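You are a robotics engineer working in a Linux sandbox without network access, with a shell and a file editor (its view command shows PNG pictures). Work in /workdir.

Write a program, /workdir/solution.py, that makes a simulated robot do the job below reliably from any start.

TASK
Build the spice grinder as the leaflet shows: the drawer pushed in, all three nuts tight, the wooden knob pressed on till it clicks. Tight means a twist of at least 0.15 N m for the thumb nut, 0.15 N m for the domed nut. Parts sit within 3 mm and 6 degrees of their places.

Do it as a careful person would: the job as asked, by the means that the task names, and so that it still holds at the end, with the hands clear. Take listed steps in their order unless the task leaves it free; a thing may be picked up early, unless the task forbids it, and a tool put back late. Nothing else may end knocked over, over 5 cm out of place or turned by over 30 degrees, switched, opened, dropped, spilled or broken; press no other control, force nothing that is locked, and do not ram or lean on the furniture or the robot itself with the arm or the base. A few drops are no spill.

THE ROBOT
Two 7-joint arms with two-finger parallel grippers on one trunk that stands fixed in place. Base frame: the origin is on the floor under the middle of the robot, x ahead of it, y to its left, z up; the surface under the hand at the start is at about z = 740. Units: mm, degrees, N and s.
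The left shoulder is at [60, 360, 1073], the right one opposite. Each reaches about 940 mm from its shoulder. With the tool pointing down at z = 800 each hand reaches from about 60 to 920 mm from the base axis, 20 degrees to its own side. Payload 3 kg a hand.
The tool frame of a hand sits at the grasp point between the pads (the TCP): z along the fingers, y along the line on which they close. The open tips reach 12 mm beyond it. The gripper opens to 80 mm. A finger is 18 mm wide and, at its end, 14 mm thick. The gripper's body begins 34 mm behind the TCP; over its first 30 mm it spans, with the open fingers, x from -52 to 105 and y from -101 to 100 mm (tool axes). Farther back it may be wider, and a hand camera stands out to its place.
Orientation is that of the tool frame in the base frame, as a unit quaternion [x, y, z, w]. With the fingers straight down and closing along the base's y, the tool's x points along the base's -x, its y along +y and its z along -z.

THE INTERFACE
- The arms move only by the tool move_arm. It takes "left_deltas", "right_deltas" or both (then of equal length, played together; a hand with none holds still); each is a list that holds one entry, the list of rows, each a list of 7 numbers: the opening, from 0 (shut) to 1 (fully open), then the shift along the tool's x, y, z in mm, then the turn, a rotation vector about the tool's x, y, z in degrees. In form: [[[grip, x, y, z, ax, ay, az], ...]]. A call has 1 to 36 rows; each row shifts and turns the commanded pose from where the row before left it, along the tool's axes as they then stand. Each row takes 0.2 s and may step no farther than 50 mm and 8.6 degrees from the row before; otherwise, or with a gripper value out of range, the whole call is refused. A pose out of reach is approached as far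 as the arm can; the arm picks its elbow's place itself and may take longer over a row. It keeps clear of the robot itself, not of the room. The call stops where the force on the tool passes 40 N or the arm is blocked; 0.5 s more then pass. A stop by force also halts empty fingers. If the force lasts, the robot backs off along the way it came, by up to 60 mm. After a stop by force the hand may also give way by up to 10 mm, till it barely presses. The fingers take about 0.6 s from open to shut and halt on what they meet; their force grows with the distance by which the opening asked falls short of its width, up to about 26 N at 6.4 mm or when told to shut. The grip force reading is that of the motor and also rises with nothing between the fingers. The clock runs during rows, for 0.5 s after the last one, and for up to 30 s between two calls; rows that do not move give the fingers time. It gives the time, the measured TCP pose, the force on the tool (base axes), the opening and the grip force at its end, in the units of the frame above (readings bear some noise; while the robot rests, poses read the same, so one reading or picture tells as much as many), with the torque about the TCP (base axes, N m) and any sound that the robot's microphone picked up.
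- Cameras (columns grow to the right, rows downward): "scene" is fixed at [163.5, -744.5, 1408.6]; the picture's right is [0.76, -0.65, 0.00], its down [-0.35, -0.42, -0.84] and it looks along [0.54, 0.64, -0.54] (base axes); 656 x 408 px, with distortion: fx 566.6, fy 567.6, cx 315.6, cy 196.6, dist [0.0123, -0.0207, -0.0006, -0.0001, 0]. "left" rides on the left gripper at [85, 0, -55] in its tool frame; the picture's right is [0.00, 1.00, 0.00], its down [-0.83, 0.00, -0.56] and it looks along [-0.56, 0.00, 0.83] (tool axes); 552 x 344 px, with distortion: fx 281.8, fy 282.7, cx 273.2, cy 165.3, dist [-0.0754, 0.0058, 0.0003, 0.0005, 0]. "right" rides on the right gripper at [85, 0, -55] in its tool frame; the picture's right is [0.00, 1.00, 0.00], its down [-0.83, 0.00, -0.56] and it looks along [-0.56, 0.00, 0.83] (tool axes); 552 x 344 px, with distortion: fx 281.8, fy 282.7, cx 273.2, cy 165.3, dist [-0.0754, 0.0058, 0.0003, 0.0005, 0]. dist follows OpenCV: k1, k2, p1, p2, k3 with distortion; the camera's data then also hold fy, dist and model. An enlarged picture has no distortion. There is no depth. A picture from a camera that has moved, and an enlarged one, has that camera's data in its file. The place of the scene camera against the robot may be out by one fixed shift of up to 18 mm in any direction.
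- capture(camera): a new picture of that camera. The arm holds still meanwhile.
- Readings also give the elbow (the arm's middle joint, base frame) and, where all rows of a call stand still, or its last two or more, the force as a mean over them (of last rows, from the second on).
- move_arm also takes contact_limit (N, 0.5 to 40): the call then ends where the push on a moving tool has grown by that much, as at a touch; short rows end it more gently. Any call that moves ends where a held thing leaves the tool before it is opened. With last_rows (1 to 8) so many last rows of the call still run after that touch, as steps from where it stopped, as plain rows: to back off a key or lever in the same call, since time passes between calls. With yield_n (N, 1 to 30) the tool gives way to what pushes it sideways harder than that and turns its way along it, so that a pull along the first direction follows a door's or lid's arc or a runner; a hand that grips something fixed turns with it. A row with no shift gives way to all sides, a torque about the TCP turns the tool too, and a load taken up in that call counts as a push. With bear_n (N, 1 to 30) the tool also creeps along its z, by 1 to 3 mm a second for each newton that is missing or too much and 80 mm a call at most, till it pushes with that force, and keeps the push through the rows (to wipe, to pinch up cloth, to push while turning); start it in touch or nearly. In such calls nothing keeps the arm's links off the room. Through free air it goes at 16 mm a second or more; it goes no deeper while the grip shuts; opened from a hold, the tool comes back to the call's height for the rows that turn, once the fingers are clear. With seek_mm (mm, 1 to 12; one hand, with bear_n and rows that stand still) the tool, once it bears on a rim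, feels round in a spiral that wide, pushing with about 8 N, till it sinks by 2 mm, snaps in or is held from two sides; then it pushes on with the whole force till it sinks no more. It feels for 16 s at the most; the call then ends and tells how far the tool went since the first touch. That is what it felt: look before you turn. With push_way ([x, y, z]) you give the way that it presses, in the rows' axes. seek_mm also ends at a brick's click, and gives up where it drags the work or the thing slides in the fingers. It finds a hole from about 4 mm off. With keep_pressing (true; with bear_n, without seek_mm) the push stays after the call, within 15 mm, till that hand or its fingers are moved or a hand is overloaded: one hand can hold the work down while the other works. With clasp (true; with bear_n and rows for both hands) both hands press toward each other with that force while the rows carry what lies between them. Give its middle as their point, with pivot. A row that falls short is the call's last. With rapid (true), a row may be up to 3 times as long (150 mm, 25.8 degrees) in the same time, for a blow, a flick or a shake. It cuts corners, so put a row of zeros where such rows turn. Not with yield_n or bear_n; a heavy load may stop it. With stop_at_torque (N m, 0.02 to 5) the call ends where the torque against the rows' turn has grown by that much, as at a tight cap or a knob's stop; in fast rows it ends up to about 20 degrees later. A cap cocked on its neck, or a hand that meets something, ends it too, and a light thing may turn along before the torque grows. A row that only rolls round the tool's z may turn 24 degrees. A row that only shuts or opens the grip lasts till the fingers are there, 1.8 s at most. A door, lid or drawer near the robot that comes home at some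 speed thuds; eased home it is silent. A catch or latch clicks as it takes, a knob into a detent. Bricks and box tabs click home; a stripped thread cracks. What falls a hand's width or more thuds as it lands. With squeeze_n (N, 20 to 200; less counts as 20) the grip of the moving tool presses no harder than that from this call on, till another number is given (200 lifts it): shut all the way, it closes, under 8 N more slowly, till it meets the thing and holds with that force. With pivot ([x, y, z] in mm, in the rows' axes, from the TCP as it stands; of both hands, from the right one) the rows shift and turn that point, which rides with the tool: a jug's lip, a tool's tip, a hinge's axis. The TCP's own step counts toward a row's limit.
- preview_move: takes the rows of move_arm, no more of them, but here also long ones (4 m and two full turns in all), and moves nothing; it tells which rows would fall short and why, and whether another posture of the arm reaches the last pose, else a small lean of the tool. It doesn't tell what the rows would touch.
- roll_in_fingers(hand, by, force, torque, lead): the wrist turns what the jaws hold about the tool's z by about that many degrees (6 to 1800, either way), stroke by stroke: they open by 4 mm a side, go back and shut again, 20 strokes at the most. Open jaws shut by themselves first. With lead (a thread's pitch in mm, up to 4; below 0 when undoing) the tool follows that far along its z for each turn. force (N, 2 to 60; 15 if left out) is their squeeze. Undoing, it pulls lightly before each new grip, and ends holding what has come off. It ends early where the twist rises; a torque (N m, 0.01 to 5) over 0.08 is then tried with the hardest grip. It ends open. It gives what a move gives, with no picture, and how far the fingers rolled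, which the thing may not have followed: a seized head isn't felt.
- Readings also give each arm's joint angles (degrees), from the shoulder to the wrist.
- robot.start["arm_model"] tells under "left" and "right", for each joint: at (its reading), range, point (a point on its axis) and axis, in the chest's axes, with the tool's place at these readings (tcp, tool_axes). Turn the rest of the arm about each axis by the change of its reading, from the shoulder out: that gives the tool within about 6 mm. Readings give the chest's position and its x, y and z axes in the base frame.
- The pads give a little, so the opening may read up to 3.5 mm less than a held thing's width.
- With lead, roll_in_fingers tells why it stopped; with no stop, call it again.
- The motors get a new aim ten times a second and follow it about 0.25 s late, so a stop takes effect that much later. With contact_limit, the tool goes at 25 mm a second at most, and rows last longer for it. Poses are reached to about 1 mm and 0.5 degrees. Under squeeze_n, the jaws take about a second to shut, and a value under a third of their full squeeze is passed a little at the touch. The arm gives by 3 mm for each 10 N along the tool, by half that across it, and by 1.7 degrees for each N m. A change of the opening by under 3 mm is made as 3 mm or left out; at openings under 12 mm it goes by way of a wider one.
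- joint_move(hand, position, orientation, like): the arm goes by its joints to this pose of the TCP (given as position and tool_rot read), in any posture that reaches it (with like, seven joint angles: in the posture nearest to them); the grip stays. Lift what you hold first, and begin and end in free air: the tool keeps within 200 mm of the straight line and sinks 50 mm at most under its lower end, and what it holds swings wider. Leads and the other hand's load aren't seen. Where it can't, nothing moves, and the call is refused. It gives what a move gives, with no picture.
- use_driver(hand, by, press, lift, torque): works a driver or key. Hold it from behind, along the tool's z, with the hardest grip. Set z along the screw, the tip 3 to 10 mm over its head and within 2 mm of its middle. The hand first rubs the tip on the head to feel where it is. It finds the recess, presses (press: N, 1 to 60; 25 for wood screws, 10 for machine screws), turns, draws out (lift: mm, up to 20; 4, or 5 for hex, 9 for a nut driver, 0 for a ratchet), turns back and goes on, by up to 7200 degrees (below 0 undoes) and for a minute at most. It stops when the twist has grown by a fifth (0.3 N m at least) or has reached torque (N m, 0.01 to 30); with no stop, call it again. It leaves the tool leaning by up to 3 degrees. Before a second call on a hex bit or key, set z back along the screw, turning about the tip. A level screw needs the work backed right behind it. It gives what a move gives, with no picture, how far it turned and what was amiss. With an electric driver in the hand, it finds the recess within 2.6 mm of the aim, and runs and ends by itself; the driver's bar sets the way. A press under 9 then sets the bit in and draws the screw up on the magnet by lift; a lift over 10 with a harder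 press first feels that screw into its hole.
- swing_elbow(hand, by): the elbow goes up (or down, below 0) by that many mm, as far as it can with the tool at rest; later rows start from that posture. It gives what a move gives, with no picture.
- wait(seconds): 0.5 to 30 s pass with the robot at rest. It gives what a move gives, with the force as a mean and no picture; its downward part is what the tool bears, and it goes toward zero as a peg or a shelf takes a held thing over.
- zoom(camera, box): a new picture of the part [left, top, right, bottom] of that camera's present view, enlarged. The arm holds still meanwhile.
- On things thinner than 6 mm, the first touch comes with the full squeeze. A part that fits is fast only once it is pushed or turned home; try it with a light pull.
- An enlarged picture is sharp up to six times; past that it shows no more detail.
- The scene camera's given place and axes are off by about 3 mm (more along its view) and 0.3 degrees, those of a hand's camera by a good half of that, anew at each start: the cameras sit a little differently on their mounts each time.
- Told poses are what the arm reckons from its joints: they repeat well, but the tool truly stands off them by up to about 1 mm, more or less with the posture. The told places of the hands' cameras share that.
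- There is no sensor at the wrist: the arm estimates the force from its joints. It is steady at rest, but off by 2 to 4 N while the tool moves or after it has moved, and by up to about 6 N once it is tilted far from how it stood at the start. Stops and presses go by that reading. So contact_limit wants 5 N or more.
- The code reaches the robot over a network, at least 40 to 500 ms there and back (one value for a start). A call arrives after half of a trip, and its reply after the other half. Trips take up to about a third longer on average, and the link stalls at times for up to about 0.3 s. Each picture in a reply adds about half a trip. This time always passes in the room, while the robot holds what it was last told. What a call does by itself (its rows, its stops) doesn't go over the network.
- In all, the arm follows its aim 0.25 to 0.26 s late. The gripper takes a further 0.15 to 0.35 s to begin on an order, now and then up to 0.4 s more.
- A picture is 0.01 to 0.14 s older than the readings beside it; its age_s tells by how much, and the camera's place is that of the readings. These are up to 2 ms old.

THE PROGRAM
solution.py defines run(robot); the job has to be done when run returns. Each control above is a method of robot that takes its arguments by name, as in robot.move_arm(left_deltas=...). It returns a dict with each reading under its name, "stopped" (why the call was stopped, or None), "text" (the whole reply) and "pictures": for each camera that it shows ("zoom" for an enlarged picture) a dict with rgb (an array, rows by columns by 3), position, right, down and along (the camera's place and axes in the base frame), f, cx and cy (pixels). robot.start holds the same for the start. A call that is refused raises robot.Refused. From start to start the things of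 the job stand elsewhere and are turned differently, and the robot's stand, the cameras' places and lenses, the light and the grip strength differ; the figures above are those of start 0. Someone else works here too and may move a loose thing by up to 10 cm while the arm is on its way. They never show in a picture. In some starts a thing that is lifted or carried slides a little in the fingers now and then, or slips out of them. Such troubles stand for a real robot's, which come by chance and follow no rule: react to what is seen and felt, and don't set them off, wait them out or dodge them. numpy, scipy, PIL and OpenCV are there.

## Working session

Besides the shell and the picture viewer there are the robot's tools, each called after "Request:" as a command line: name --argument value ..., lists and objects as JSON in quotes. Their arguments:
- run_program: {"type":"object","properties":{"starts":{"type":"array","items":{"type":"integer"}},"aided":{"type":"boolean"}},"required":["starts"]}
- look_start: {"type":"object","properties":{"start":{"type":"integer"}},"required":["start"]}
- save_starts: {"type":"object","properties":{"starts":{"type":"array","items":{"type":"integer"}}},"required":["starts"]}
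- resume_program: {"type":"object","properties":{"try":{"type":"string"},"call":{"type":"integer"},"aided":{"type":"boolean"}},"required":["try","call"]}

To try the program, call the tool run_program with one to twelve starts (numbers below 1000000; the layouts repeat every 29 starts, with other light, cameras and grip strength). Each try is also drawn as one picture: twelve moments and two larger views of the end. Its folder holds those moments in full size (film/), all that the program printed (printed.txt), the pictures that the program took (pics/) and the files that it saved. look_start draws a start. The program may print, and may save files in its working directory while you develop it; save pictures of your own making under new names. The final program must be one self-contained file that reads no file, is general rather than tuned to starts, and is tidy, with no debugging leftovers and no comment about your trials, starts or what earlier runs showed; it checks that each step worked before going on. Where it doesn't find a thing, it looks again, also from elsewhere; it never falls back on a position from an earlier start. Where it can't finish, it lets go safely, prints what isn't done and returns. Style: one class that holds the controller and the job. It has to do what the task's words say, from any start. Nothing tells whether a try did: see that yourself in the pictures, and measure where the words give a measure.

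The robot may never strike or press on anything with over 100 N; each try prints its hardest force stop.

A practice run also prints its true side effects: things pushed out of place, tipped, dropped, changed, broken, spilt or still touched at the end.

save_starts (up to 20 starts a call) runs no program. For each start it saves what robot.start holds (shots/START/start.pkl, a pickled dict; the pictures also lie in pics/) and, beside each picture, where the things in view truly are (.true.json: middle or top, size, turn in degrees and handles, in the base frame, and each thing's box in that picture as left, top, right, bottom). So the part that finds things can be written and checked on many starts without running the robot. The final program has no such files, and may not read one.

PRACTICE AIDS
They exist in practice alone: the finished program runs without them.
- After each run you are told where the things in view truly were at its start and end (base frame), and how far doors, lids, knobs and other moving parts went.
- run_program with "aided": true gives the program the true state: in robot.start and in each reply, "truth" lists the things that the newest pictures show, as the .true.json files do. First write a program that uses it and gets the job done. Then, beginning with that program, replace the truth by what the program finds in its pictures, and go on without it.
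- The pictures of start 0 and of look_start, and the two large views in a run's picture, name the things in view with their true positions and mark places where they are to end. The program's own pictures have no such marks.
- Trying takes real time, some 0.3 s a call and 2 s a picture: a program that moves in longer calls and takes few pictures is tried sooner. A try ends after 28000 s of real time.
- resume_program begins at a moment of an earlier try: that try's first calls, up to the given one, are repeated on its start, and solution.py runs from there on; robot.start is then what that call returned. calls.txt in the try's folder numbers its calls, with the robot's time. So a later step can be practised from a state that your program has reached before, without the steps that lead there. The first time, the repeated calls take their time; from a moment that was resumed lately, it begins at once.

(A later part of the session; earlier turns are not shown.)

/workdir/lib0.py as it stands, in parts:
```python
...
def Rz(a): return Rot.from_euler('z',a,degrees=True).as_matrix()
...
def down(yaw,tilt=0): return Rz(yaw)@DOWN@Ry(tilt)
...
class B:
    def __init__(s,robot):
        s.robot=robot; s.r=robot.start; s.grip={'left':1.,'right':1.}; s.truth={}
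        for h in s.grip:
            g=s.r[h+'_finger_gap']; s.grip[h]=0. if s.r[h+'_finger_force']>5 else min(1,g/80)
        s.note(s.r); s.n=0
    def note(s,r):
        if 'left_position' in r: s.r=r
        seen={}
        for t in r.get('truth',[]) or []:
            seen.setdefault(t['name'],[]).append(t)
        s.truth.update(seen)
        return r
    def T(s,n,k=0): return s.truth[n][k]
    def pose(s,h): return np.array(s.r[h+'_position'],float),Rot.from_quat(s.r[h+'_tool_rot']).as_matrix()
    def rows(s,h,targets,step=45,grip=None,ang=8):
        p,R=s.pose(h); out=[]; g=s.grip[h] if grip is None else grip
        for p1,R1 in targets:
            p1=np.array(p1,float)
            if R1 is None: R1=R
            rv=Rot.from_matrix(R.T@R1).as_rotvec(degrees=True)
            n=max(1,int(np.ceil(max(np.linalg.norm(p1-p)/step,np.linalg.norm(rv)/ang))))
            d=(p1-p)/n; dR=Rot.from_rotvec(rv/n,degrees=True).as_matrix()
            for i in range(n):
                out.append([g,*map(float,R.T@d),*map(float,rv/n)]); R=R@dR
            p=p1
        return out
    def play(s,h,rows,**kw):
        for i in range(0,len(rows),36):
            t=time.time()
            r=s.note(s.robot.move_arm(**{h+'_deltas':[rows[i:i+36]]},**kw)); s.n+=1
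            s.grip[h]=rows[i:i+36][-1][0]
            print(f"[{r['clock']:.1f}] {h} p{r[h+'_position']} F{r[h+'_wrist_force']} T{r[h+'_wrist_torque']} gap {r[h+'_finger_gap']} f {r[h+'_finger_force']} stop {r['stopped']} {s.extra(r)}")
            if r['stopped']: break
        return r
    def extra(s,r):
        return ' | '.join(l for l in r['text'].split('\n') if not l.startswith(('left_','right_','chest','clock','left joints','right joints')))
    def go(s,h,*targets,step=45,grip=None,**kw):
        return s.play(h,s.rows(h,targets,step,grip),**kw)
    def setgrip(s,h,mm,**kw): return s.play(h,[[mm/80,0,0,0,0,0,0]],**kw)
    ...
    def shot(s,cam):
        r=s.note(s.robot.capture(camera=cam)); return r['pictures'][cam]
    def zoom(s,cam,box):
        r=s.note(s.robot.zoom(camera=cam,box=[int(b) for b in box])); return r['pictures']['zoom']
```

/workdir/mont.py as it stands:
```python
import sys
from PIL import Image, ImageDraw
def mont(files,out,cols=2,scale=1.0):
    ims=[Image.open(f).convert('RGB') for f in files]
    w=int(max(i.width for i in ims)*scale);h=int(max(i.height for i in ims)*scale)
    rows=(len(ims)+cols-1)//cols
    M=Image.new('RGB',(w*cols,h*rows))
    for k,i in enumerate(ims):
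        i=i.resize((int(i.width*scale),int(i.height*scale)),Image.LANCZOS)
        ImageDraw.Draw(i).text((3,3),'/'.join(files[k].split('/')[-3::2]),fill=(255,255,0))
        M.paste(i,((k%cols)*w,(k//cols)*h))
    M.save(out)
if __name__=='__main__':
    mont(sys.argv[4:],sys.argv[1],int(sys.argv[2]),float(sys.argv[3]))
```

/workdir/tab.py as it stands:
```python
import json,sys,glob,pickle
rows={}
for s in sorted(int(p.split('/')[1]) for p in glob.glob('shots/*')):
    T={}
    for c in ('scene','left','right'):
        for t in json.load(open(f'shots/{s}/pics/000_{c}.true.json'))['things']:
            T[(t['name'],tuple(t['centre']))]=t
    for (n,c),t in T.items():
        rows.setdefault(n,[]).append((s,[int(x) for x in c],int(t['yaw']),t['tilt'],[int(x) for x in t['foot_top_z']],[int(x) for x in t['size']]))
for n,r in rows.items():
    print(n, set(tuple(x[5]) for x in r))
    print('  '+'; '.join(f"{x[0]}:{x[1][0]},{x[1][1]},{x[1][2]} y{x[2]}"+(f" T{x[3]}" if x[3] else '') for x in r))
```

Request:
run_program --starts '[1]' --aided true

```text
start 1: the program ran to its end; ended at 117 s after 75 calls; force stops 0; side effects: none; picture: runs/005_start1/film.png
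truly, at the start (base frame, mm): spice grinder case middle [707.0, 21.0, 813.0], turned -96.0 degrees; grinder drawer middle [674.0, 173.0, 762.0], turned -89.0 degrees; grinding ring middle [474.0, 0.0, 751.0], turned 90.0 degrees; cone shaft middle [759.0, 292.0, 791.0], turned -108.0 degrees; copper hopper middle [505.0, 264.0, 761.0], turned 15.0 degrees; iron bridge middle [729.0, -166.0, 754.0], turned -102.0 degrees; white bushing middle [835.0, 12.0, 747.0], turned -68.0 degrees; notched collar middle [745.0, -362.0, 744.0], turned 55.0 degrees; red crank middle [596.0, -285.0, 752.0], turned 74.0 degrees; thumb nut middle [529.0, -314.0, 747.0], turned 17.0 degrees; thumb nut middle [579.0, -118.0, 747.0], turned 94.0 degrees; domed nut middle [546.0, 50.0, 749.0], turned 24.0 degrees; wooden knob middle [504.0, -146.0, 754.0], turned -142.0 degrees; grinder parts rest middle [702.0, -160.0, 745.0], turned -102.0 degrees; leaflet middle [909.0, -348.0, 873.0], turned -90.0 degrees
truly, at the end (base frame, mm): spice grinder case middle [707.0, 21.0, 813.0], turned -96.0 degrees; grinder drawer middle [674.0, 173.0, 762.0], turned -89.0 degrees; grinding ring middle [474.0, 0.0, 751.0], turned 90.0 degrees; cone shaft middle [759.0, 292.0, 791.0], turned -108.0 degrees; copper hopper middle [505.0, 264.0, 761.0], turned 15.0 degrees; iron bridge middle [729.0, -166.0, 754.0], turned -102.0 degrees; white bushing middle [835.0, 12.0, 747.0], turned -68.0 degrees; notched collar middle [745.0, -362.0, 744.0], turned 55.0 degrees; red crank middle [596.0, -285.0, 752.0], turned 74.0 degrees; thumb nut middle [529.0, -314.0, 747.0], turned 17.0 degrees; thumb nut middle [579.0, -118.0, 747.0], turned 94.0 degrees; domed nut middle [546.0, 50.0, 749.0], turned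 24.0 degrees; wooden knob middle [504.0, -146.0, 754.0], turned -142.0 degrees; grinder parts rest middle [702.0, -160.0, 745.0], turned -102.0 degrees; leaflet middle [913.0, -348.0, 873.0], turned -90.0 degrees
 F[1.1, 0.2, 0.4] T[0.07, 0.15, 0.09] gap 80.0 f 0.0 stop None right hand out of reach, approached as far as the arm can: row 12 (row 12: the arm would meet the robot's body; short by 5.0 mm and 7.0 degrees)
[40.8] right p[797.7, -202.2, 847.9] F[2.0, -0.2, -0.6] T[0.07, 0.16, 0.14] gap 80.0 f 0.1 stop None 
[44.1] right p[707.9, 22.9, 932.5] F[-0.4, 0.3, 0.0] T[0.09, -0.01, -0.05] gap 80.0 f 0.0 stop None 
[46.7] right p[551.4, -150.3, 950.4] F[1.9, 0.0, -0.9] T[-0.14, 0.17, -0.02] gap 80.0 f 0.0 stop None 
E 0 [ 3.8 -4.  19.2] [ 0.9 -0.3  1.3] [ 0.7 -0.1  1. ] [-0.004, 1.0, -0.003, 0.003]
E 0 [  3.2 -16.4  11. ] [ 1.4 -0.6  0.9] [1.  0.3 0.9] [-0.004, 1.0, -0.002, 0.002]
E 0 [14.8 10.8 -8. ] [0.8 0.7 0.9] [ 0.9 -0.   0.6] [-0.004, 1.0, -0.003, 0.001]
E 0 [-17.9  -8.8   0.6] [ 1.  -0.2  0.6] [ 1.  -0.2  0.5] [-0.003, 1.0, -0.003, 0.003]
E 0 [-17.6  -1.7  -9.4] [ 1.1 -0.3  0.6] [ 1.1 -0.2  0.8] [-0.003, 1.0, -0.003, 0.003]
E 0 [-15.2 -11.3  -6.6] [ 1.  -1.   0.2] [1.1 0.1 0.6] [-0.003, 1.0, -0.003, 0.003]
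E 0 [ 7.3 18.5 -2.3] [ 0.4 -0.1  0.7] [0.4 0.  0.7] [-0.003, 1.0, -0.003, 0.001]
E 0 [17.5 -8.5  4.5] [0.1 0.1 1. ] [ 0.3 -0.3  0.8] [-0.004, 1.0, -0.003, 0.001]
E 1 [ 15.4   1.6 -12.7] [0.3 0.3 1. ] [0.3 0.1 1. ] [-0.003, 1.0, -0.003, 0.002]
E 1 [-17.5  -8.7   4.2] [ 0.8 -0.4  0.5] [ 0.8 -0.4  0.5] [-0.003, 1.0, -0.003, 0.002]
E 1 [-19.4  -4.   -3.1] [ 0.5 -0.4  0.5] [ 0.5 -0.4  0.5] [-0.003, 1.0, -0.003, 0.002]
E 1 [15.9  6.3 10.4] [0.9 0.5 0.3] [0.9 0.2 0.4] [-0.003, 1.0, -0.003, 0.002]
E 1 [-12.7  -2.5  15.2] [ 0.7 -0.4  0.1] [ 0.7 -0.3  0.6] [-0.003, 1.0, -0.003, 0.002]
E 1 [ 12.1 -10.2  12.3] [ 0.7  0.2 -0.1] [ 0.8  0.3 -0.1] [-0.003, 1.0, -0.003, 0.002]
E 1 [17.1  9.9  3.4] [ 0.6 -0.4 -0.4] [ 0.5 -0.4 -0.3] [-0.003, 1.0, -0.003, 0.002]
E 1 [-2.5 11.8 15.9] [-0.   0.2 -0.1] [-0.   0.  -0.1] [-0.003, 1.0, -0.003, 0.002]
E 2 [2.4 1.7 0.5] [ 0.4  0.1 -0. ] [0.4 0.1 0.1] [-0.003, 1.0, -0.003, 0.002]
E 2 [-2.6 -0.   1.4] [ 0.5  0.3 -0.2] [ 0.4  0.4 -0.2] [-0.003, 1.0, -0.003, 0.002]
E 2 [-2.7  0.8  0.9] [0.4 0.3 0. ] [ 0.5  0.3 -0.1] [-0.003, 1.0, -0.003, 0.002]
E 2 [ 1.4 -2.3 -1.3] [ 0.3 -0.1  0.4] [0.3 0.  0.4] [-0.003, 1.0, -0.003, 0.002]
E 2 [-0.6 -1.6  2.4] [0.6 0.6 0.2] [0.7 0.7 0.2] [-0.003, 1.0, -0.003, 0.002]
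E 2 [-2.3  1.5 -1.2] [0.4 0.  0.6] [ 0.4 -0.1  0.6] [-0.003, 1.0, -0.003, 0.002]
E 2 [2.2 1.8 0.9] [-0.1  0.3  0.7] [-0.   0.3  0.7] [-0.003, 1.0, -0.003, 0.002]
E 2 [-2.9  0.1  0.9] [0.  0.3 0.7] [0.3 0.1 0.3] [-0.003, 1.0, -0.003, 0.002]
```

```bash
cd /workdir; P=$(ls -d runs/* | tail -1); grep -v '^E' $P/printed.txt | cut -c1-250 | grep -v 'None $' ; python mont.py m1.png 3 1 $P/pics/*_zoom.png
```

```text
[31.9] right p[642.3, -152.1, 931.1] F[1.5, 0.0, -0.5] T[-0.14, 0.09, 0.15] gap 80.0 f 0.1 stop None right hand out of reach, approached as far as the arm can: row 11 (row 11: joint 5, 6 at its end (1 is at the shoulder); short by 11.0 mm and 3.0 deg
[37.5] right p[434.0, -213.2, 931.0] F[1.1, 0.2, 0.4] T[0.07, 0.15, 0.09] gap 80.0 f 0.0 stop None right hand out of reach, approached as far as the arm can: row 12 (row 12: the arm would meet the robot's body; short by 5.0 mm and 7.0 degrees)
```

View /workdir/m1.png

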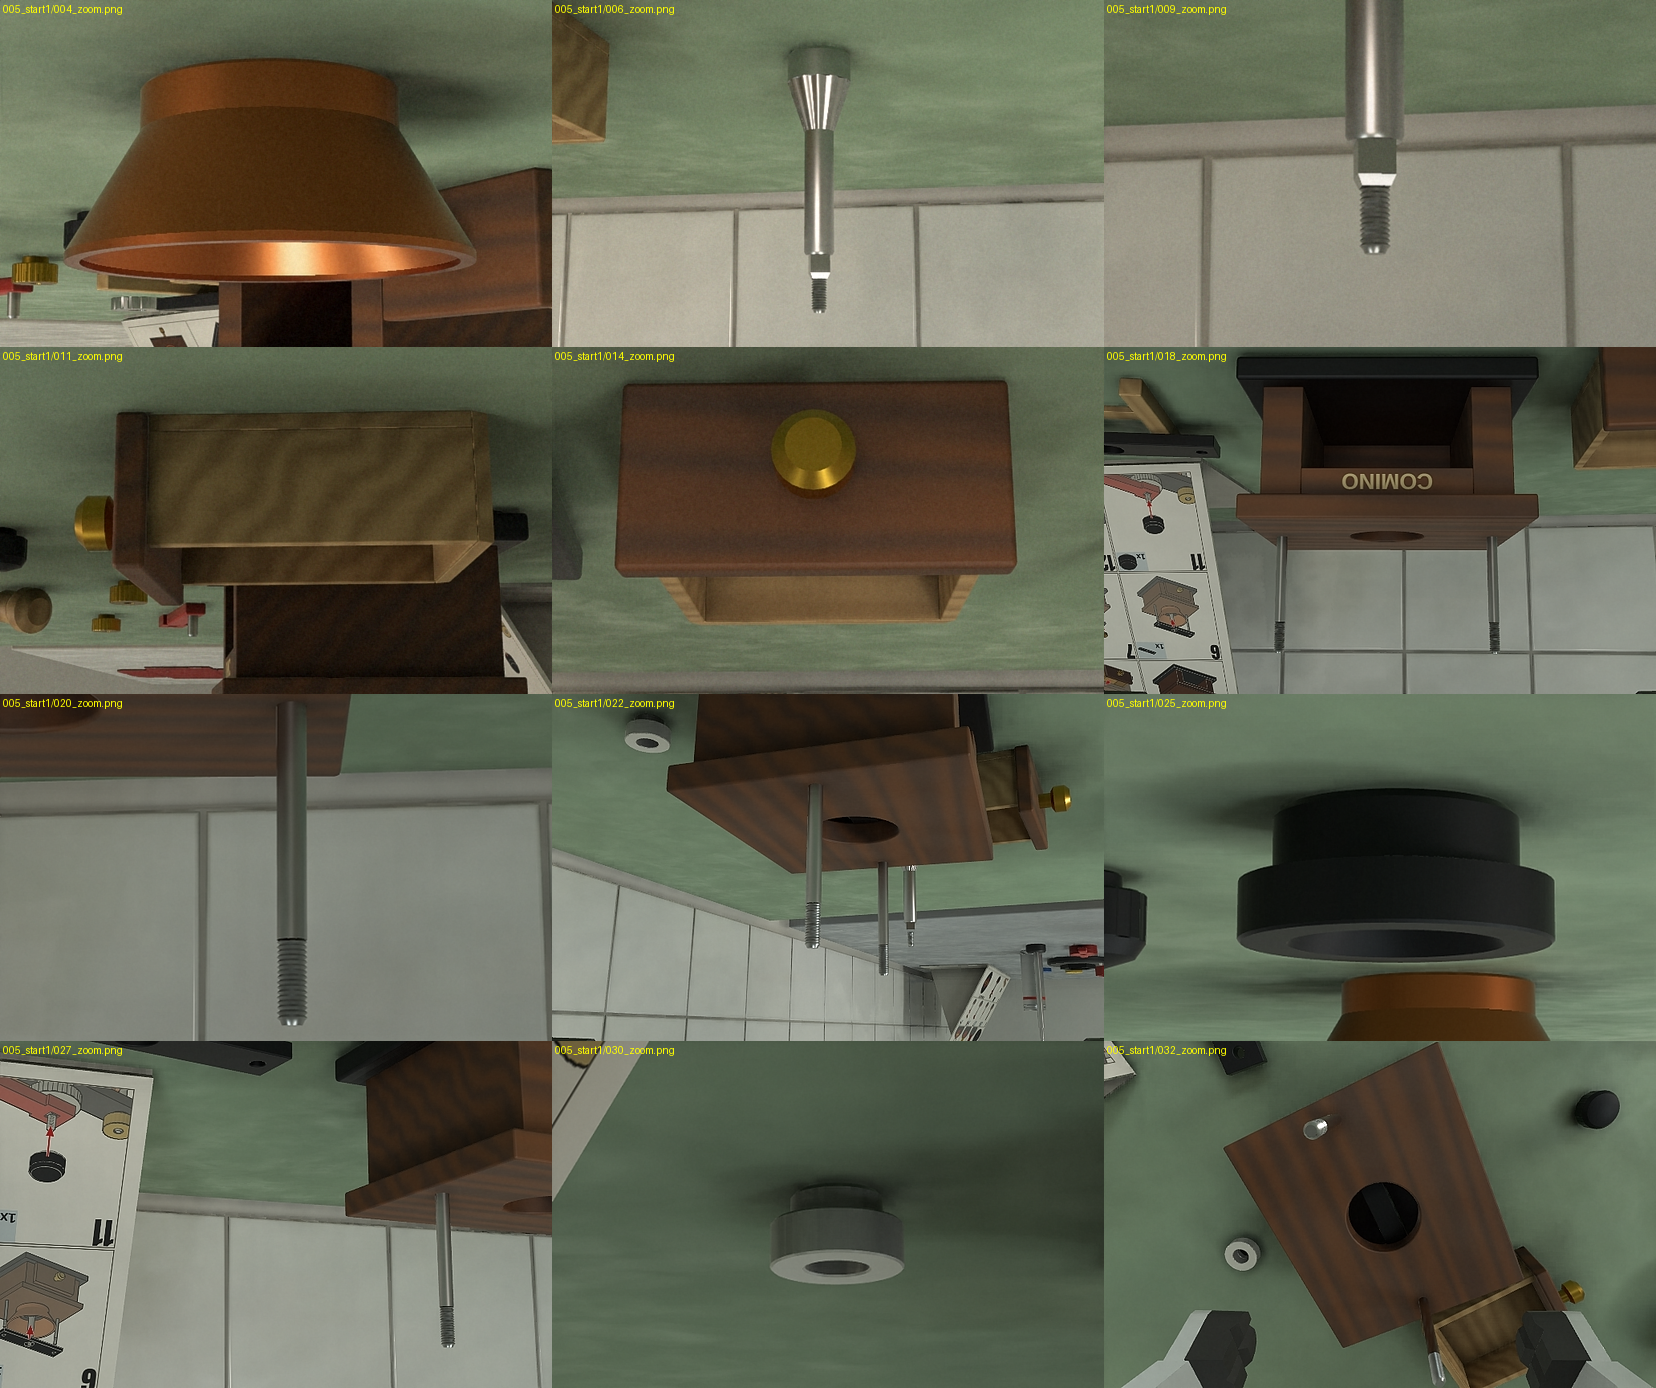

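```bash
cd /workdir; cat > geo.py <<'E'
import json,numpy as np,cv2
from PIL import Image
from lib0 import Rz
def load(path):
    d=json.load(open(path.replace('.png','.json'))); d={k:(np.array(v) if isinstance(v,list) else v) for k,v in d.items()}
    d['rgb']=np.array(Image.open(path).convert('RGB')); return d
def ray(p,u,v): return p['along']+p['right']*(u-p['cx'])/p['f']+p['down']*(v-p['cy'])/p['f']
def hit(p,u,v,p0,n):
    d=ray(p,u,v); return p['position']+d*((np.array(p0)-p['position'])@n)/(d@n)
def rev(p,c,u,v,r=0):
    """(lateral, z) of a pixel on the vertical plane r in front of the axis at c"""
    n=np.array([c[0],c[1],0])-p['position']; n[2]=0; n/=np.linalg.norm(n)
    q=hit(p,u,v,np.array([c[0],c[1],0])-n*r,n); t=np.array([-n[1],n[0],0])
    return round(float((q-[c[0],c[1],0])@t),1),round(float(q[2]-740),1)
def loc(p,c,yaw,u,v,axis,val):
    R=Rz(yaw); o=np.array([c[0],c[1],740.]); q=hit(p,u,v,o+R[:,axis]*val,R[:,axis]); return np.round(R.T@(q-o),1)
E
python - <<'E'
from geo import *
P='runs/005_start1/pics/%03d_zoom.png'
p=load(P%6); c=(759,292); print('shaft')
for u,v,r in [(267,47,12.5),(267,75,12.5),(267,129,6),(267,253,6),(267,272,4),(267,278,3),(267,312,0),(236,70,0),(298,70,0),(253,200,0),(282,200,0)]: print(rev(p,c,u,v,r),end=' ')
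p=load(P%9); print()
for u,v,r in [(271,137,6),(271,174,4),(271,185,3),(271,251,0),(242,100,0),(299,100,0),(257,220,0),(286,220,0),(250,160,0),(292,160,0)]: print(rev(p,c,u,v,r),end=' ')
p=load(P%4); c=(505,264); print('\nhopper')
for u,v,r in [(270,59,31),(270,106,31),(270,232,48),(270,241,48),(141,95,0),(397,95,0),(65,260,0),(476,260,0),(80,260,0),(462,260,0)]: print(rev(p,c,u,v,r),end=' ')
p=load(P%25); c=(474,0); print('\nring')
for u,v,r in [(292,95,19),(292,161,20),(292,223,26),(170,140,0),(415,140,0),(134,220,0),(450,220,0),(184,250,0),(400,250,0)]: print(rev(p,c,u,v,r),end=' ')
p=load(P%30); c=(835,12); print('\nbush')
for u,v,r in [(285,143,9),(285,167,13),(285,210,13),(238,160,0),(330,160,0),(218,220,0),(352,220,0),(253,226,0),(318,226,0)]: print(rev(p,c,u,v,r),end=' ')
p=load(P%18); c=(707,21); print('\ncase')
for u,v,y in [(134,11,-66),(434,11,-66),(133,30,-66),(160,41,-56),(200,41,-56),(368,41,-56),(407,41,-56),(197,121,-56),(369,121,-56),(133,148,-66),(133,168,-66),(434,168,-66),(176,305,0),(391,305,0),(176,275,0),(177,190,0),(389,190,0),(246,189,0),(320,189,0)]: print(loc(p,c,-96,u,v,1,y),end=' ')
p=load(P%20); print()
for u,v,y in [(292,8,0),(292,245,-3),(292,329,0),(277,200,0),(307,200,0)]: print(loc(p,c,-96,u,v,1,y),end=' ')
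p=load(P%32); print('\ntop')
for u,v,z in [(120,107,82),(336,1,82),(239,306,82),(243,175,82),(317,175,82),(280,141,82),(280,210,82),(211,88,147),(336,337,147),(258,155,68),(276,143,68)]: print(loc(p,c,-96,u,v,2,z),end=' ')
p=load(P%11); c=(674,173); print('\ndrawer')
for u,v,x in [(118,66,45),(148,66,45),(113,218,45),(145,218,45),(150,197,39),(492,194,39),(489,65,39),(75,175,0),(112,150,0),(100,203,0)]: print(loc(p,c,-89,u,v,0,-x),end=' ')
p=load('runs/003_start1/pics/013_zoom.png'); print()
for u,v,z in [(210,118,45),(333,118,45),(210,129,45),(217,132,40),(330,132,40),(224,136,40),(322,136,40),(219,261,40),(329,261,40),(225,255,40),(271,94,22),(261,104,22),(282,104,22),(271,111,22),(268,114,22),(275,114,22)]: print(loc(p,c,-89,u,v,2,z),end=' ')
p=load('runs/004_start1/pics/030_zoom.png'); c=(596,-285); print('\ncrank')
for u,v,z in [(170,121,10),(223,135,10),(210,181,10),(158,167,10),(182,138,10),(200,142,10),(195,160,10),(177,156,10),(400,194,8),(392,226,8),(222,143,8),(213,176,8),(384,208,25),(374,208,24),(395,208,24)]: print(loc(p,c,74,u,v,2,z),end=' ')
p=load('runs/004_start1/pics/025_zoom.png'); c=(729,-166); print('\nbridge')
for u,v,z in [(159,138,18),(401,183,18),(388,221,18),(157,176,18),(176,159,18),(378,199,18),(279,178,18),(263,178,18),(296,178,18),(170,159,18),(182,159,18),(232,21,10),(252,24,10),(368,53,10),(388,57,10),(206,195,10),(241,112,5),(240,128,5)]: print(loc(p,c,-102,u,v,2,z),end=' ')
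E
```

```text
shaft
(-1.2, -0.2) (-1.1, 11.2) (-1.1, 31.1) (-1.0, 79.7) (-1.0, 86.8) (-1.0, 89.0) (-1.0, 101.9) (-13.7, 5.3) (11.3, 5.2) (-6.6, 58.4) (4.8, 58.4) 
(-1.6, 79.2) (-1.6, 86.1) (-1.6, 88.1) (-1.6, 100.7) (-7.3, 70.6) (3.9, 70.6) (-4.3, 94.6) (1.3, 94.6) (-5.7, 82.6) (2.5, 82.6) 
hopper
(-1.2, 0.2) (-1.2, 10.7) (-1.1, 40.5) (-1.1, 42.3) (-32.7, 0.7) (29.5, 0.8) (-50.0, 40.9) (47.6, 41.1) (-46.4, 40.9) (44.3, 41.0) 
ring
(1.5, 0.8) (1.5, 11.4) (1.5, 21.9) (-18.7, 4.2) (22.1, 4.1) (-24.4, 17.7) (27.7, 17.5) (-16.1, 22.7) (19.4, 22.5) 
bush
(1.9, 0.6) (1.9, 6.6) (1.8, 15.0) (-7.3, 1.3) (10.8, 1.4) (-11.2, 13.5) (14.9, 13.6) (-4.3, 14.7) (8.3, 14.8) 
case
[ 69.9 -66.    3.7] [-76.9 -66.    3.6] [ 70.  -66.   13.6] [ 58.7 -56.   15.1] [ 38.6 -56.   15.1] [-45.8 -56.   15. ] [-65.4 -56.   15. ] [ 39.1 -56.   56.5] [-45.4 -56.   56.4] [ 67.5 -66.   72.3] [ 67.1 -66.   81.9] [-73.7 -66.   81.6] [ 56.   -0.  147.4] [-63.7  -0.  147.1] [ 56.5  -0.  130.9] [57.4  0.  82.7] [-64.4  -0.   82.4] [17.7 -0.  82. ] [-24.8  -0.   81.9] 
[-63.1  -0.   82.2] [-62.9  -3.  131.3] [-62.9  -0.  147.6] [-60.   -0.  121.9] [-66.    0.  121.9] 
top
[70.6 60.4 82. ] [ 70.6 -64.   82. ] [-73.2  60.4  82. ] [ 8.5 17.3 82. ] [ -9.1 -21.5  82. ] [ 18.  -10.3  82. ] [-20.5   6.9  82. ] [ 59.4  -2.4 147. ] [-59.9  -2.4 147. ] [12.4  6.7 68. ] [14.7 -6.4 68. ] 
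drawer
[-45.  -45.1   0.1] [-45.  -36.6   0.2] [-45.  -45.1  43.7] [-45.  -36.3  43.8] [-39.  -36.1  36.8] [-39.   60.   36.7] [-39.   61.   -1.1] [  0.  -67.1  22.1] [ -0.  -55.3  13.9] [ -0.  -58.6  31.5] 
[ 46.  -43.8  45. ] [-42.9 -42.3  45. ] [ 46.2 -35.9  45. ] [ 42.1 -34.3  40. ] [-41.5 -32.9  40. ] [ 37.  -31.3  40. ] [-35.5 -30.   40. ] [42.3 61.1 40. ] [-39.1  62.5  40. ] [37.8 56.8 40. ] [  1.9 -66.3  22. ] [ 10.  -58.5  22. ] [ -6.7 -58.2  22. ] [  2.2 -52.8  22. ] [  4.6 -50.4  22. ] [ -1.  -50.3  22. ] 
crank
[-53.5  10.4  10. ] [-28.6  10.9  10. ] [-28.5 -10.8  10. ] [-53.  -11.2  10. ] [-46.1   4.5  10. ] [-37.7   5.   10. ] [-37.7  -3.5  10. ] [-46.  -4.  10.] [56.5  7.4  8. ] [57.1 -7.7  8. ] [-28.3   7.4   8. ] [-28.1  -8.3   8. ] [46.6 -0.6 25. ] [42.9 -1.7 24. ] [51.3  0.7 24. ] 
bridge
[68.6 -8.7 18. ] [-73.7 -10.3  18. ] [-74.7  16.2  18. ] [67.9 15.1 18. ] [58.  2. 18.] [-63.8   2.7  18. ] [-2.4  1.5 18. ] [ 6.8  3.4 18. ] [-12.2  -0.6  18. ] [61.4  2.7 18. ] [54.6  1.3 18. ] [ 38.9 -76.8  10. ] [ 28.6 -77.5  10. ] [-34.2 -76.2  10. ] [-45.3 -76.5  10. ] [38.9 26.  10. ] [ 26.6 -29.3   5. ] [ 25.6 -19.7   5. ] 
```

```bash
cd /workdir; python - <<'E'
from geo import *
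P='runs/004_start1/pics/%03d_zoom.png'
ims=[]
for n,box in ((50,(200,110,400,320)),(52,(150,100,400,310))):
    im=Image.open(P%n).crop(box); ims.append(im.resize((im.width*3,im.height*3),Image.BICUBIC))
M=Image.new('RGB',(1350,630)); M.paste(ims[0],(0,0)); M.paste(ims[1],(600,0)); M.save('m1.png')
p=load(P%50); o=np.array([499.8,150.5,900.1])
def t(p,u,v,y): 
    q=hit(p,u,v,o+[0,y,0],np.array([0,1.,0]))-o; return (round(-q[0]),round(-q[2]))
print([t(p,u,v,y) for u,v,y in [(262,123,-45),(285,123,-45),(256,156,-100),(292,156,-100),(251,165,-100),(297,165,-100),(252,246,-100),(297,246,-100),(218,171,-20),(244,171,-20),(218,209,-20),(371,174,-12),(388,194,-12),(350,190,-12),(368,209,-12),(303,214,-5),(305,224,-5),(229,235,0),(318,235,0),(229,290,0)]])
p=load(P%52)
print([t(p,u,v,y) for u,v,y in [(230,112,-9),(221,112,-9),(316,112,-9),(327,112,-9),(207,150,-9),(342,150,-9),(170,161,-18),(380,161,-18),(172,230,-18),(378,235,-18),(368,250,0),(368,270,0),(172,247,0),(258,175,-100),(291,175,-100)]])
p=load(P%54)
print([t(p,u,v,y) for u,v,y in [(213,0,-9),(232,0,-9),(193,62,-9),(225,62,-9),(321,62,-9),(353,62,-9),(297,0,-9),(335,0,-9),(228,20,-9),(318,20,-9),(205,30,-9)]])
import pickle
s=pickle.load(open('shots/1/start.pkl','rb')); print(s['arm_model']['left']); print({k:v for k,v in s['pictures']['left'].items() if k!='rgb'})
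E
```

```text
[(-8, -6), (12, -6), (-12, -37), (15, -37), (-15, -43), (18, -44), (-15, -103), (18, -103), (-50, -47), (-26, -47), (-50, -83), (95, -51), (111, -70), (74, -66), (92, -84), (30, -89), (32, -99), (-42, -110), (45, -111), (-43, -164)]
[(-40, 10), (-49, 10), (43, 9), (53, 9), (-62, -27), (67, -28), (-96, -37), (101, -39), (-94, -102), (99, -108), (94, -126), (94, -145), (-99, -121), (-10, -51), (14, -51)]
[(-24, -1), (-15, -1), (-33, -28), (-19, -28), (24, -28), (38, -29), (13, -1), (30, -1), (-17, -9), (23, -10), (-28, -14)]
{'at': [16.71, -6.79, 4.84, 132.5, 0.73, 54.32, 21.07], 'range': [[-164.0, 164.0], [-99.0, 99.0], [-164.0, 164.0], [6.0, 174.0], [-164.0, 164.0], [-33.0, 179.0], [-209.0, 119.0]], 'point': [[60.0, 360.0, 0.0], [60.0, 360.0, 0.0], [24.2, 370.7, 313.8], [100.4, 340.6, 323.5], [435.8, 210.0, 166.2], [435.8, 210.0, 166.2], [517.8, 178.4, 59.1]], 'axis': [[0.0, 0.0, -1.0], [0.2876, 0.9578, 0.0], [0.1132, -0.034, -0.993], [0.3668, 0.9303, 0.01], [-0.7573, 0.2923, 0.584], [0.3599, 0.933, -0.0003], [0.0009, 0.0, 1.0]], 'slides': [False, False, False, False, False, False, False], 'tcp': [517.7, 178.4, -40.9], 'tool_axes': [[-1.0, 0.0005, 0.0009], [0.0005, 1.0, 0.0], [-0.0009, 0.0, -1.0]]}
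{'position': array([ 432.5,  178.9, 1086.8]), 'right': array([ 3.e-04,  1.e+00, -8.e-04]), 'down': array([8.280e-01, 2.000e-04, 5.607e-01]), 'along': array([ 0.5607, -0.0009, -0.828 ]), 'f': 281.8, 'cx': 273.2, 'cy': 165.3, 'fy': 282.7, 'dist': array([-0.0754,  0.0058,  0.0003,  0.0005,  0.    ]), 'model': 'radial', 'age_s': 0.081}
```

View /workdir/m1.png

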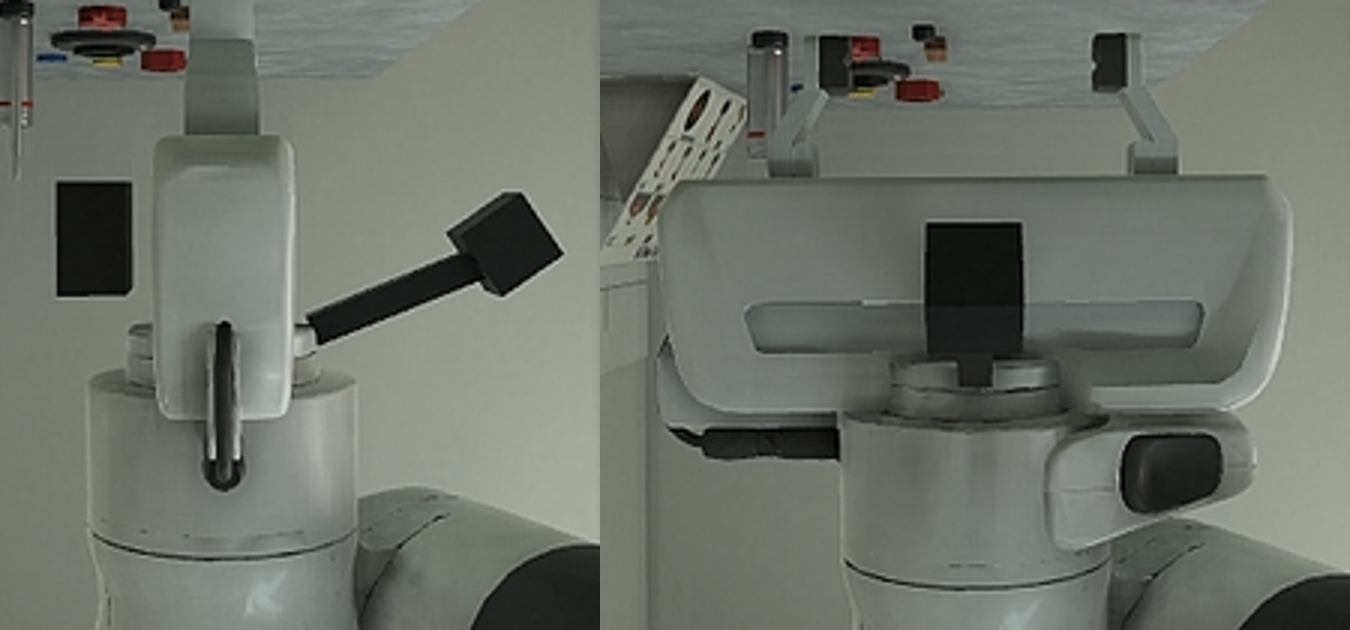

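```bash
cd /workdir
python - <<'E'
s=open('lib0.py').read()
s=s.replace("s.note(s.r); s.n=0","s.note(s.r); s.n=0; s.cmd={h:s.pose(h) for h in s.grip}")
s=s.replace("p,R=s.pose(h); out=[]","p,R=s.cmd[h]; out=[]")
s=s.replace("            s.grip[h]=rows[i:i+36][-1][0]\n","""            s.grip[h]=rows[i:i+36][-1][0]
            p,R=s.cmd[h]
            for w in rows[i:i+36]:
                p=p+R@np.array(w[1:4]); R=R@Rot.from_rotvec(w[4:],degrees=True).as_matrix()
            print('  err',np.round(s.pose(h)[0]-p,1),end=' ')
            s.cmd[h]=s.pose(h) if r['stopped'] or 'bear_n' in kw or 'yield_n' in kw or 'short' in r['text'] else (p,R)
""")
s+='''    def see(s,*names,cam='scene'):
        s.shot(cam)
        for n in names: print('   TRUE',n,[(t['centre'],t['yaw'],t['tilt'],t['foot_top_z']) for t in s.truth[n]])
    def P(s,n,x=0,y=0,z=0,k=0):
        t=s.T(n,k); return np.array([*t['centre'][:2],740.])+Rz(t['yaw'])@np.array([x,y,z])
    def via(s,h,p,R,z=960,**kw):
        p0,_=s.cmd[h]
        return s.go(h,([p0[0],p0[1],max(z,p0[2])],None),([p[0],p[1],max(z,p[2])],R),(p,R),**kw)
    def rel(s,h,d,**kw): return s.go(h,(s.cmd[h][0]+d,None),**kw)
    def call(s,name,h,**kw):
        r=s.note(getattr(s.robot,name)(hand=h,**kw)); s.cmd[h]=s.pose(h)
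        print(f"[{r['clock']:.1f}] {name} {h} p{r[h+'_position']} F{r[h+'_wrist_force']} T{r[h+'_wrist_torque']} gap {r[h+'_finger_gap']} stop {r['stopped']} {s.extra(r)}")
        return r
    def near(s,h,z=3,v=250): return s.zoom(h,[273-276/z,v-172/z,273+276/z,v+172/z])
Z=np.array([0,0,1.])
CASE='spice grinder case'
'''
open('lib0.py','w').write(s)
E
cat > e1.py <<'E'
def run(robot):
    b=B(robot); h='left'
    b.go('right',([450,-400,1050],down(0)))
    D='grinder drawer'; y=b.T(D)['yaw']; cy=b.T(CASE)['yaw']
    b.via(h,b.P(D,0,-40,70),down(y),grip=0.35)
    b.rel(h,-Z*27,step=10); b.setgrip(h,0); b.rel(h,Z*60); b.shot(h); b.see(D)
    b.via(h,b.P(CASE,0,-180,43+16),down(cy),z=870)
    b.shot(h); b.see(D)
    b.go(h,(b.P(CASE,0,-95,43+16),None),step=5,contact_limit=8)
    b.see(D,CASE); b.setgrip(h,20); b.rel(h,Z*50); b.see(D)
    b.via(h,b.P(CASE,0,-150,48),down(cy+90),z=870,grip=0)
    b.shot(h)
    b.go(h,(b.P(CASE,0,-85,48),None),step=5,contact_limit=8)
    b.see(D,CASE)
    b.go(h,(b.P(CASE,0,-150,48),None))
    N='grinding ring'
    b.via(h,b.P(N,0,0,45),down(cy+90),grip=0.85,z=850); b.rel(h,-Z*22,step=10); b.setgrip(h,0)
    b.via(h,b.P(CASE,0,0,23+82+15),down(cy+45),z=930); b.shot(h)
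    b.rel(h,-Z*30,step=5,contact_limit=8); b.see(N); b.setgrip(h,62); b.rel(h,Z*80); b.shot(h); b.see(N)
    N='cone shaft'; y=b.T(N)['yaw']
    b.via(h,b.P(N,0,0,120),down(y+90),grip=0.4,z=950); b.rel(h,-Z*45,step=10); b.shot(h); b.setgrip(h,0)
    b.via(h,b.P(CASE,0,0,75+100),down(cy+90),z=980); b.shot(h); b.see(N)
    b.rel(h,-Z*40,step=5,contact_limit=8); b.see(N); b.setgrip(h,30); b.rel(h,Z*60); b.shot(h); b.see(N)
E
cat lib0.py e1.py > solution.py
```

```text
(no output)
```

Request:
run_program --starts '[1]' --aided true

```text
start 1: the program ran to its end; ended at 47 s after 44 calls; force stops 2, the hardest at 43 N; side effects: none; picture: runs/006_start1/film.png
truly, at the start (base frame, mm): spice grinder case middle [707.0, 21.0, 813.0], turned -96.0 degrees; grinder drawer middle [674.0, 173.0, 762.0], turned -89.0 degrees; grinding ring middle [474.0, 0.0, 751.0], turned 90.0 degrees; cone shaft middle [759.0, 292.0, 791.0], turned -108.0 degrees; copper hopper middle [505.0, 264.0, 761.0], turned 15.0 degrees; iron bridge middle [729.0, -166.0, 754.0], turned -102.0 degrees; white bushing middle [835.0, 12.0, 747.0], turned -68.0 degrees; notched collar middle [745.0, -362.0, 744.0], turned 55.0 degrees; red crank middle [596.0, -285.0, 752.0], turned 74.0 degrees; thumb nut middle [529.0, -314.0, 747.0], turned 17.0 degrees; thumb nut middle [579.0, -118.0, 747.0], turned 94.0 degrees; domed nut middle [546.0, 50.0, 749.0], turned 24.0 degrees; wooden knob middle [504.0, -146.0, 754.0], turned -142.0 degrees; grinder parts rest middle [702.0, -160.0, 745.0], turned -102.0 degrees; leaflet middle [909.0, -348.0, 873.0], turned -90.0 degrees
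truly, at the end (base frame, mm): spice grinder case middle [707.0, 21.0, 813.0], turned -96.0 degrees; grinder drawer middle [598.0, 34.0, 779.0], turned -98.0 degrees; grinding ring middle [707.0, 21.0, 821.0], turned 45.0 degrees; cone shaft middle [706.0, 21.0, 861.0], turned -96.0 degrees; iron bridge middle [729.0, -166.0, 754.0], turned -102.0 degrees; white bushing middle [835.0, 12.0, 747.0], turned -68.0 degrees; notched collar middle [745.0, -362.0, 744.0], turned 55.0 degrees; red crank middle [596.0, -285.0, 752.0], turned 74.0 degrees; thumb nut middle [529.0, -314.0, 747.0], turned 17.0 degrees; thumb nut middle [579.0, -118.0, 747.0], turned 94.0 degrees; domed nut middle [546.0, 50.0, 749.0], turned 24.0 degrees; wooden knob middle [504.0, -146.0, 754.0], turned -142.0 degrees; grinder parts rest middle [702.0, -160.0, 745.0], turned -102.0 degrees; leaflet middle [909.0, -348.0, 873.0], turned -90.0 degrees
5, -0.22, 0.08] gap 51.2 f 42.6 stop stopped in row 6 (left hand): the force on the tool changed by as much as was asked; the commanded pose now lies on the row's line, as far along as the tool got stops so far: 2, the hardest at 43 N | stopped in row 6 (left hand): the force on the tool changed by as much as was asked; the commanded pose now lies on the row's line, as far along as the tool got
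   TRUE grinding ring [([707.0, 21.0, 822.0], 45.0, 0, [811.0, 833.0])]
  err [0.  0.1 0. ] [32.7] left p[707.5, 21.3, 834.2] F[-0.6, 0.0, 0.2] T[-0.2, -0.27, 0.07] gap 62.4 f 0.0 stop None stops so far: 2, the hardest at 43 N
  err [-0.2  0.4 -0.7] [33.6] left p[707.3, 21.6, 913.5] F[1.0, 0.1, -1.4] T[-0.13, 0.04, 0.17] gap 62.4 f 0.0 stop None stops so far: 2, the hardest at 43 N
   TRUE grinding ring [([708.0, 21.0, 821.0], 45.0, 0, [810.0, 832.0])]
  err [-0.   0.4  0.3] [36.4] left p[759.0, 292.4, 860.3] F[-0.7, -0.4, 0.4] T[-0.03, -0.18, 0.09] gap 32.3 f 0.0 stop None stops so far: 2, the hardest at 43 N
  err [-0.1  0.  -0.7] [37.9] left p[758.9, 292.0, 814.3] F[0.4, -0.5, -0.6] T[-0.09, -0.08, 0.22] gap 32.3 f 0.0 stop None stops so far: 2, the hardest at 43 N
  err [-0.1  0.1 -0.7] [39.1] left p[758.9, 292.1, 814.3] F[0.5, -0.4, -0.4] T[-0.08, -0.08, 0.22] gap 10.9 f 42.8 stop None stops so far: 2, the hardest at 43 N
  err [-0.7 -0.  -0.4] [42.4] left p[706.3, 21.0, 914.6] F[0.9, 0.2, -2.3] T[-0.18, -0.11, 0.18] gap 10.9 f 43.2 stop None stops so far: 2, the hardest at 43 N
   TRUE cone shaft [([706.0, 21.0, 891.0], -96.0, 0, [840.0, 942.0])]
  err [-0.2  0.2  9.6] [44.8] left p[706.8, 21.2, 884.6] F[0.4, 0.1, -0.7] T[-0.04, -0.11, 0.18] gap 10.9 f 42.5 stop stopped in row 8 (left hand): the force on the tool changed by as much as was asked; the commanded pose now lies on the row's line, as far along as the tool got stops so far: 2, the hardest at 43 N | stopped in row 8 (left hand): the force on the tool changed by as much as was asked; the commanded pose now lies on the row's line, as far along as the tool got
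   TRUE cone shaft [([706.0, 21.0, 861.0], -96.0, 0, [810.0, 913.0])]
  err [0. 0. 0.] [46.0] left p[706.8, 21.2, 884.6] F[0.3, 0.2, -0.5] T[-0.05, -0.09, 0.18] gap 30.1 f 0.0 stop None stops so far: 2, the hardest at 43 N
  err [-0.3 -0.1  0. ] [47.1] left p[706.5, 21.1, 944.6] F[0.6, -0.2, -0.9] T[-0.1, -0.12, 0.05] gap 30.1 f 0.2 stop None stops so far: 2, the hardest at 43 N
   TRUE cone shaft [([706.0, 21.0, 861.0], -96.0, 0, [810.0, 913.0])]
```

```bash
cd /workdir; P=$(ls -d runs/* | tail -1); head -c 3500 $P/printed.txt; python mont.py m1.png 3 1 $(ls $P/pics/*_left.png | tail -n +2)
```

```text
  err [ 0.2  0.8 -0.1] [1.6] right p[450.2, -399.2, 1049.9] F[1.3, 0.6, 0.3] T[-0.17, 0.31, 0.07] gap 80.0 f 0.0 stop None 
  err [ 0.8 -0.5  0.1] [6.1] left p[634.8, 171.8, 810.1] F[0.0, -0.6, -0.9] T[0.0, -0.12, -0.1] gap 27.5 f 0.1 stop None 
  err [ 0.2 -0.5  1.3] [7.3] left p[634.2, 171.8, 784.3] F[0.0, -0.7, 1.8] T[-0.03, -0.05, 0.22] gap 27.8 f 0.4 stop None 
  err [ 0.6 -0.5  1.3] [8.4] left p[634.6, 171.8, 784.3] F[0.5, -0.8, 1.5] T[0.06, -0.13, 0.18] gap 8.6 f 43.1 stop None 
  err [-0.1 -0.2 -0.1] [9.3] left p[633.9, 172.1, 842.9] F[0.3, -0.6, -1.7] T[-0.07, -0.06, 0.17] gap 8.6 f 42.7 stop None 
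   TRUE grinder drawer [([673.0, 173.0, 822.0], -89.0, 1, [799.0, 845.0])]
  err [-0.3 -1.2  3.2] [11.5] left p[527.7, 38.6, 802.2] F[-2.5, -0.4, 5.4] T[-0.06, -0.02, 0.19] gap 8.6 f 43.6 stop None 
   TRUE grinder drawer [([567.0, 35.0, 782.0], -96.0, 2, [757.0, 807.0])]
  err [-66.5   5.1   3.4] [13.2] left p[546.0, 36.0, 802.4] F[0.0, 1.1, -0.6] T[-0.1, -0.18, -0.03] gap 8.6 f 43.0 stop stopped in row 5 (left hand): the force on the tool changed by as much as was asked; the commanded pose now lies on the row's line, as far along as the tool got stopped in row 5 (left hand): the force on the tool changed by as much as was asked; the commanded pose now lies on the row's line, as far along as the tool got
   TRUE grinder drawer [([585.0, 32.0, 782.0], -96.0, 2, [758.0, 807.0])]
   TRUE spice grinder case [([707.0, 21.0, 813.0], -96.0, 0, [740.0, 887.0])]
  err [ 0.  -0.2  0.3] [14.6] left p[546.0, 35.8, 802.7] F[-0.1, 0.5, -0.6] T[-0.07, -0.25, -0.02] gap 19.5 f 0.0 stop None 
  err [ 0.3  0.  -0.1] [15.5] left p[546.3, 36.0, 852.3] F[0.8, -0.2, -1.8] T[-0.06, 0.06, -0.13] gap 19.5 f 0.0 stop None 
   TRUE grinder drawer [([584.0, 33.0, 780.0], -96.0, 3, [754.0, 806.0])]
  err [-0.1 -0.1 28.3] [19.3] left p[557.7, 36.6, 816.3] F[-0.7, -0.3, -0.7] T[0.02, -0.29, 0.14] gap 3.8 f 6.5 stop stopped in row 15 (left hand): the force on the tool passed its limit at 40 N (the readings are from after the stop); the commanded pose is now the measured one stops so far: 1, the hardest at 40 N | stopped in row 15 (left hand): the force on the tool passed its limit at 40 N (the readings are from after the stop); the commanded pose is now the measured one
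  err [-57.2   5.9  27.2] [20.6] left p[565.3, 35.8, 815.2] F[0.8, -0.4, 0.4] T[-0.07, -0.05, 0.14] gap 0.0 f 0.2 stop stopped in row 3 (left hand): the force on the tool changed by as much as was asked; the commanded pose now lies on the row's line, as far along as the tool got stops so far: 1, the hardest at 40 N | stopped in row 3 (left hand): the force on the tool changed by as much as was asked; the commanded pose now lies on the row's line, as far along as the tool got
   TRUE grinder drawer [([596.0, 34.0, 779.0], -97.0, 2, [754.0, 804.0])]
   TRUE spice grinder case [([707.0, 21.0, 813.0], -96.0, 0, [740.0, 887.0])]
  err [ 9.1 -2.3 26.5] [21.7] left p[566.9, 34.4, 814.5] F[0.3, -0.3, 3.0] T[-0.04, -0.23, 0.08] gap 0.0 f 0.1 stop stopped in row 1 (left hand): the force on the tool passed its limit at 43 N (the readings are from after the stop); the commanded pose is now the measured one stops so far: 2, the hardest at 43 N | stopped in row 1 (left hand): the force on the tool passed its limit at 43 N (the readings are from after the stop); the commanded pose is now the measured one
  err [-0.  -0.3  0. ] [23.4] left p[474.0, -0.3, 785.0] F[1.4, -0.2, -0.5] T[-0.09, 0.08, 0.1] gap 68.5 f 0.1
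```

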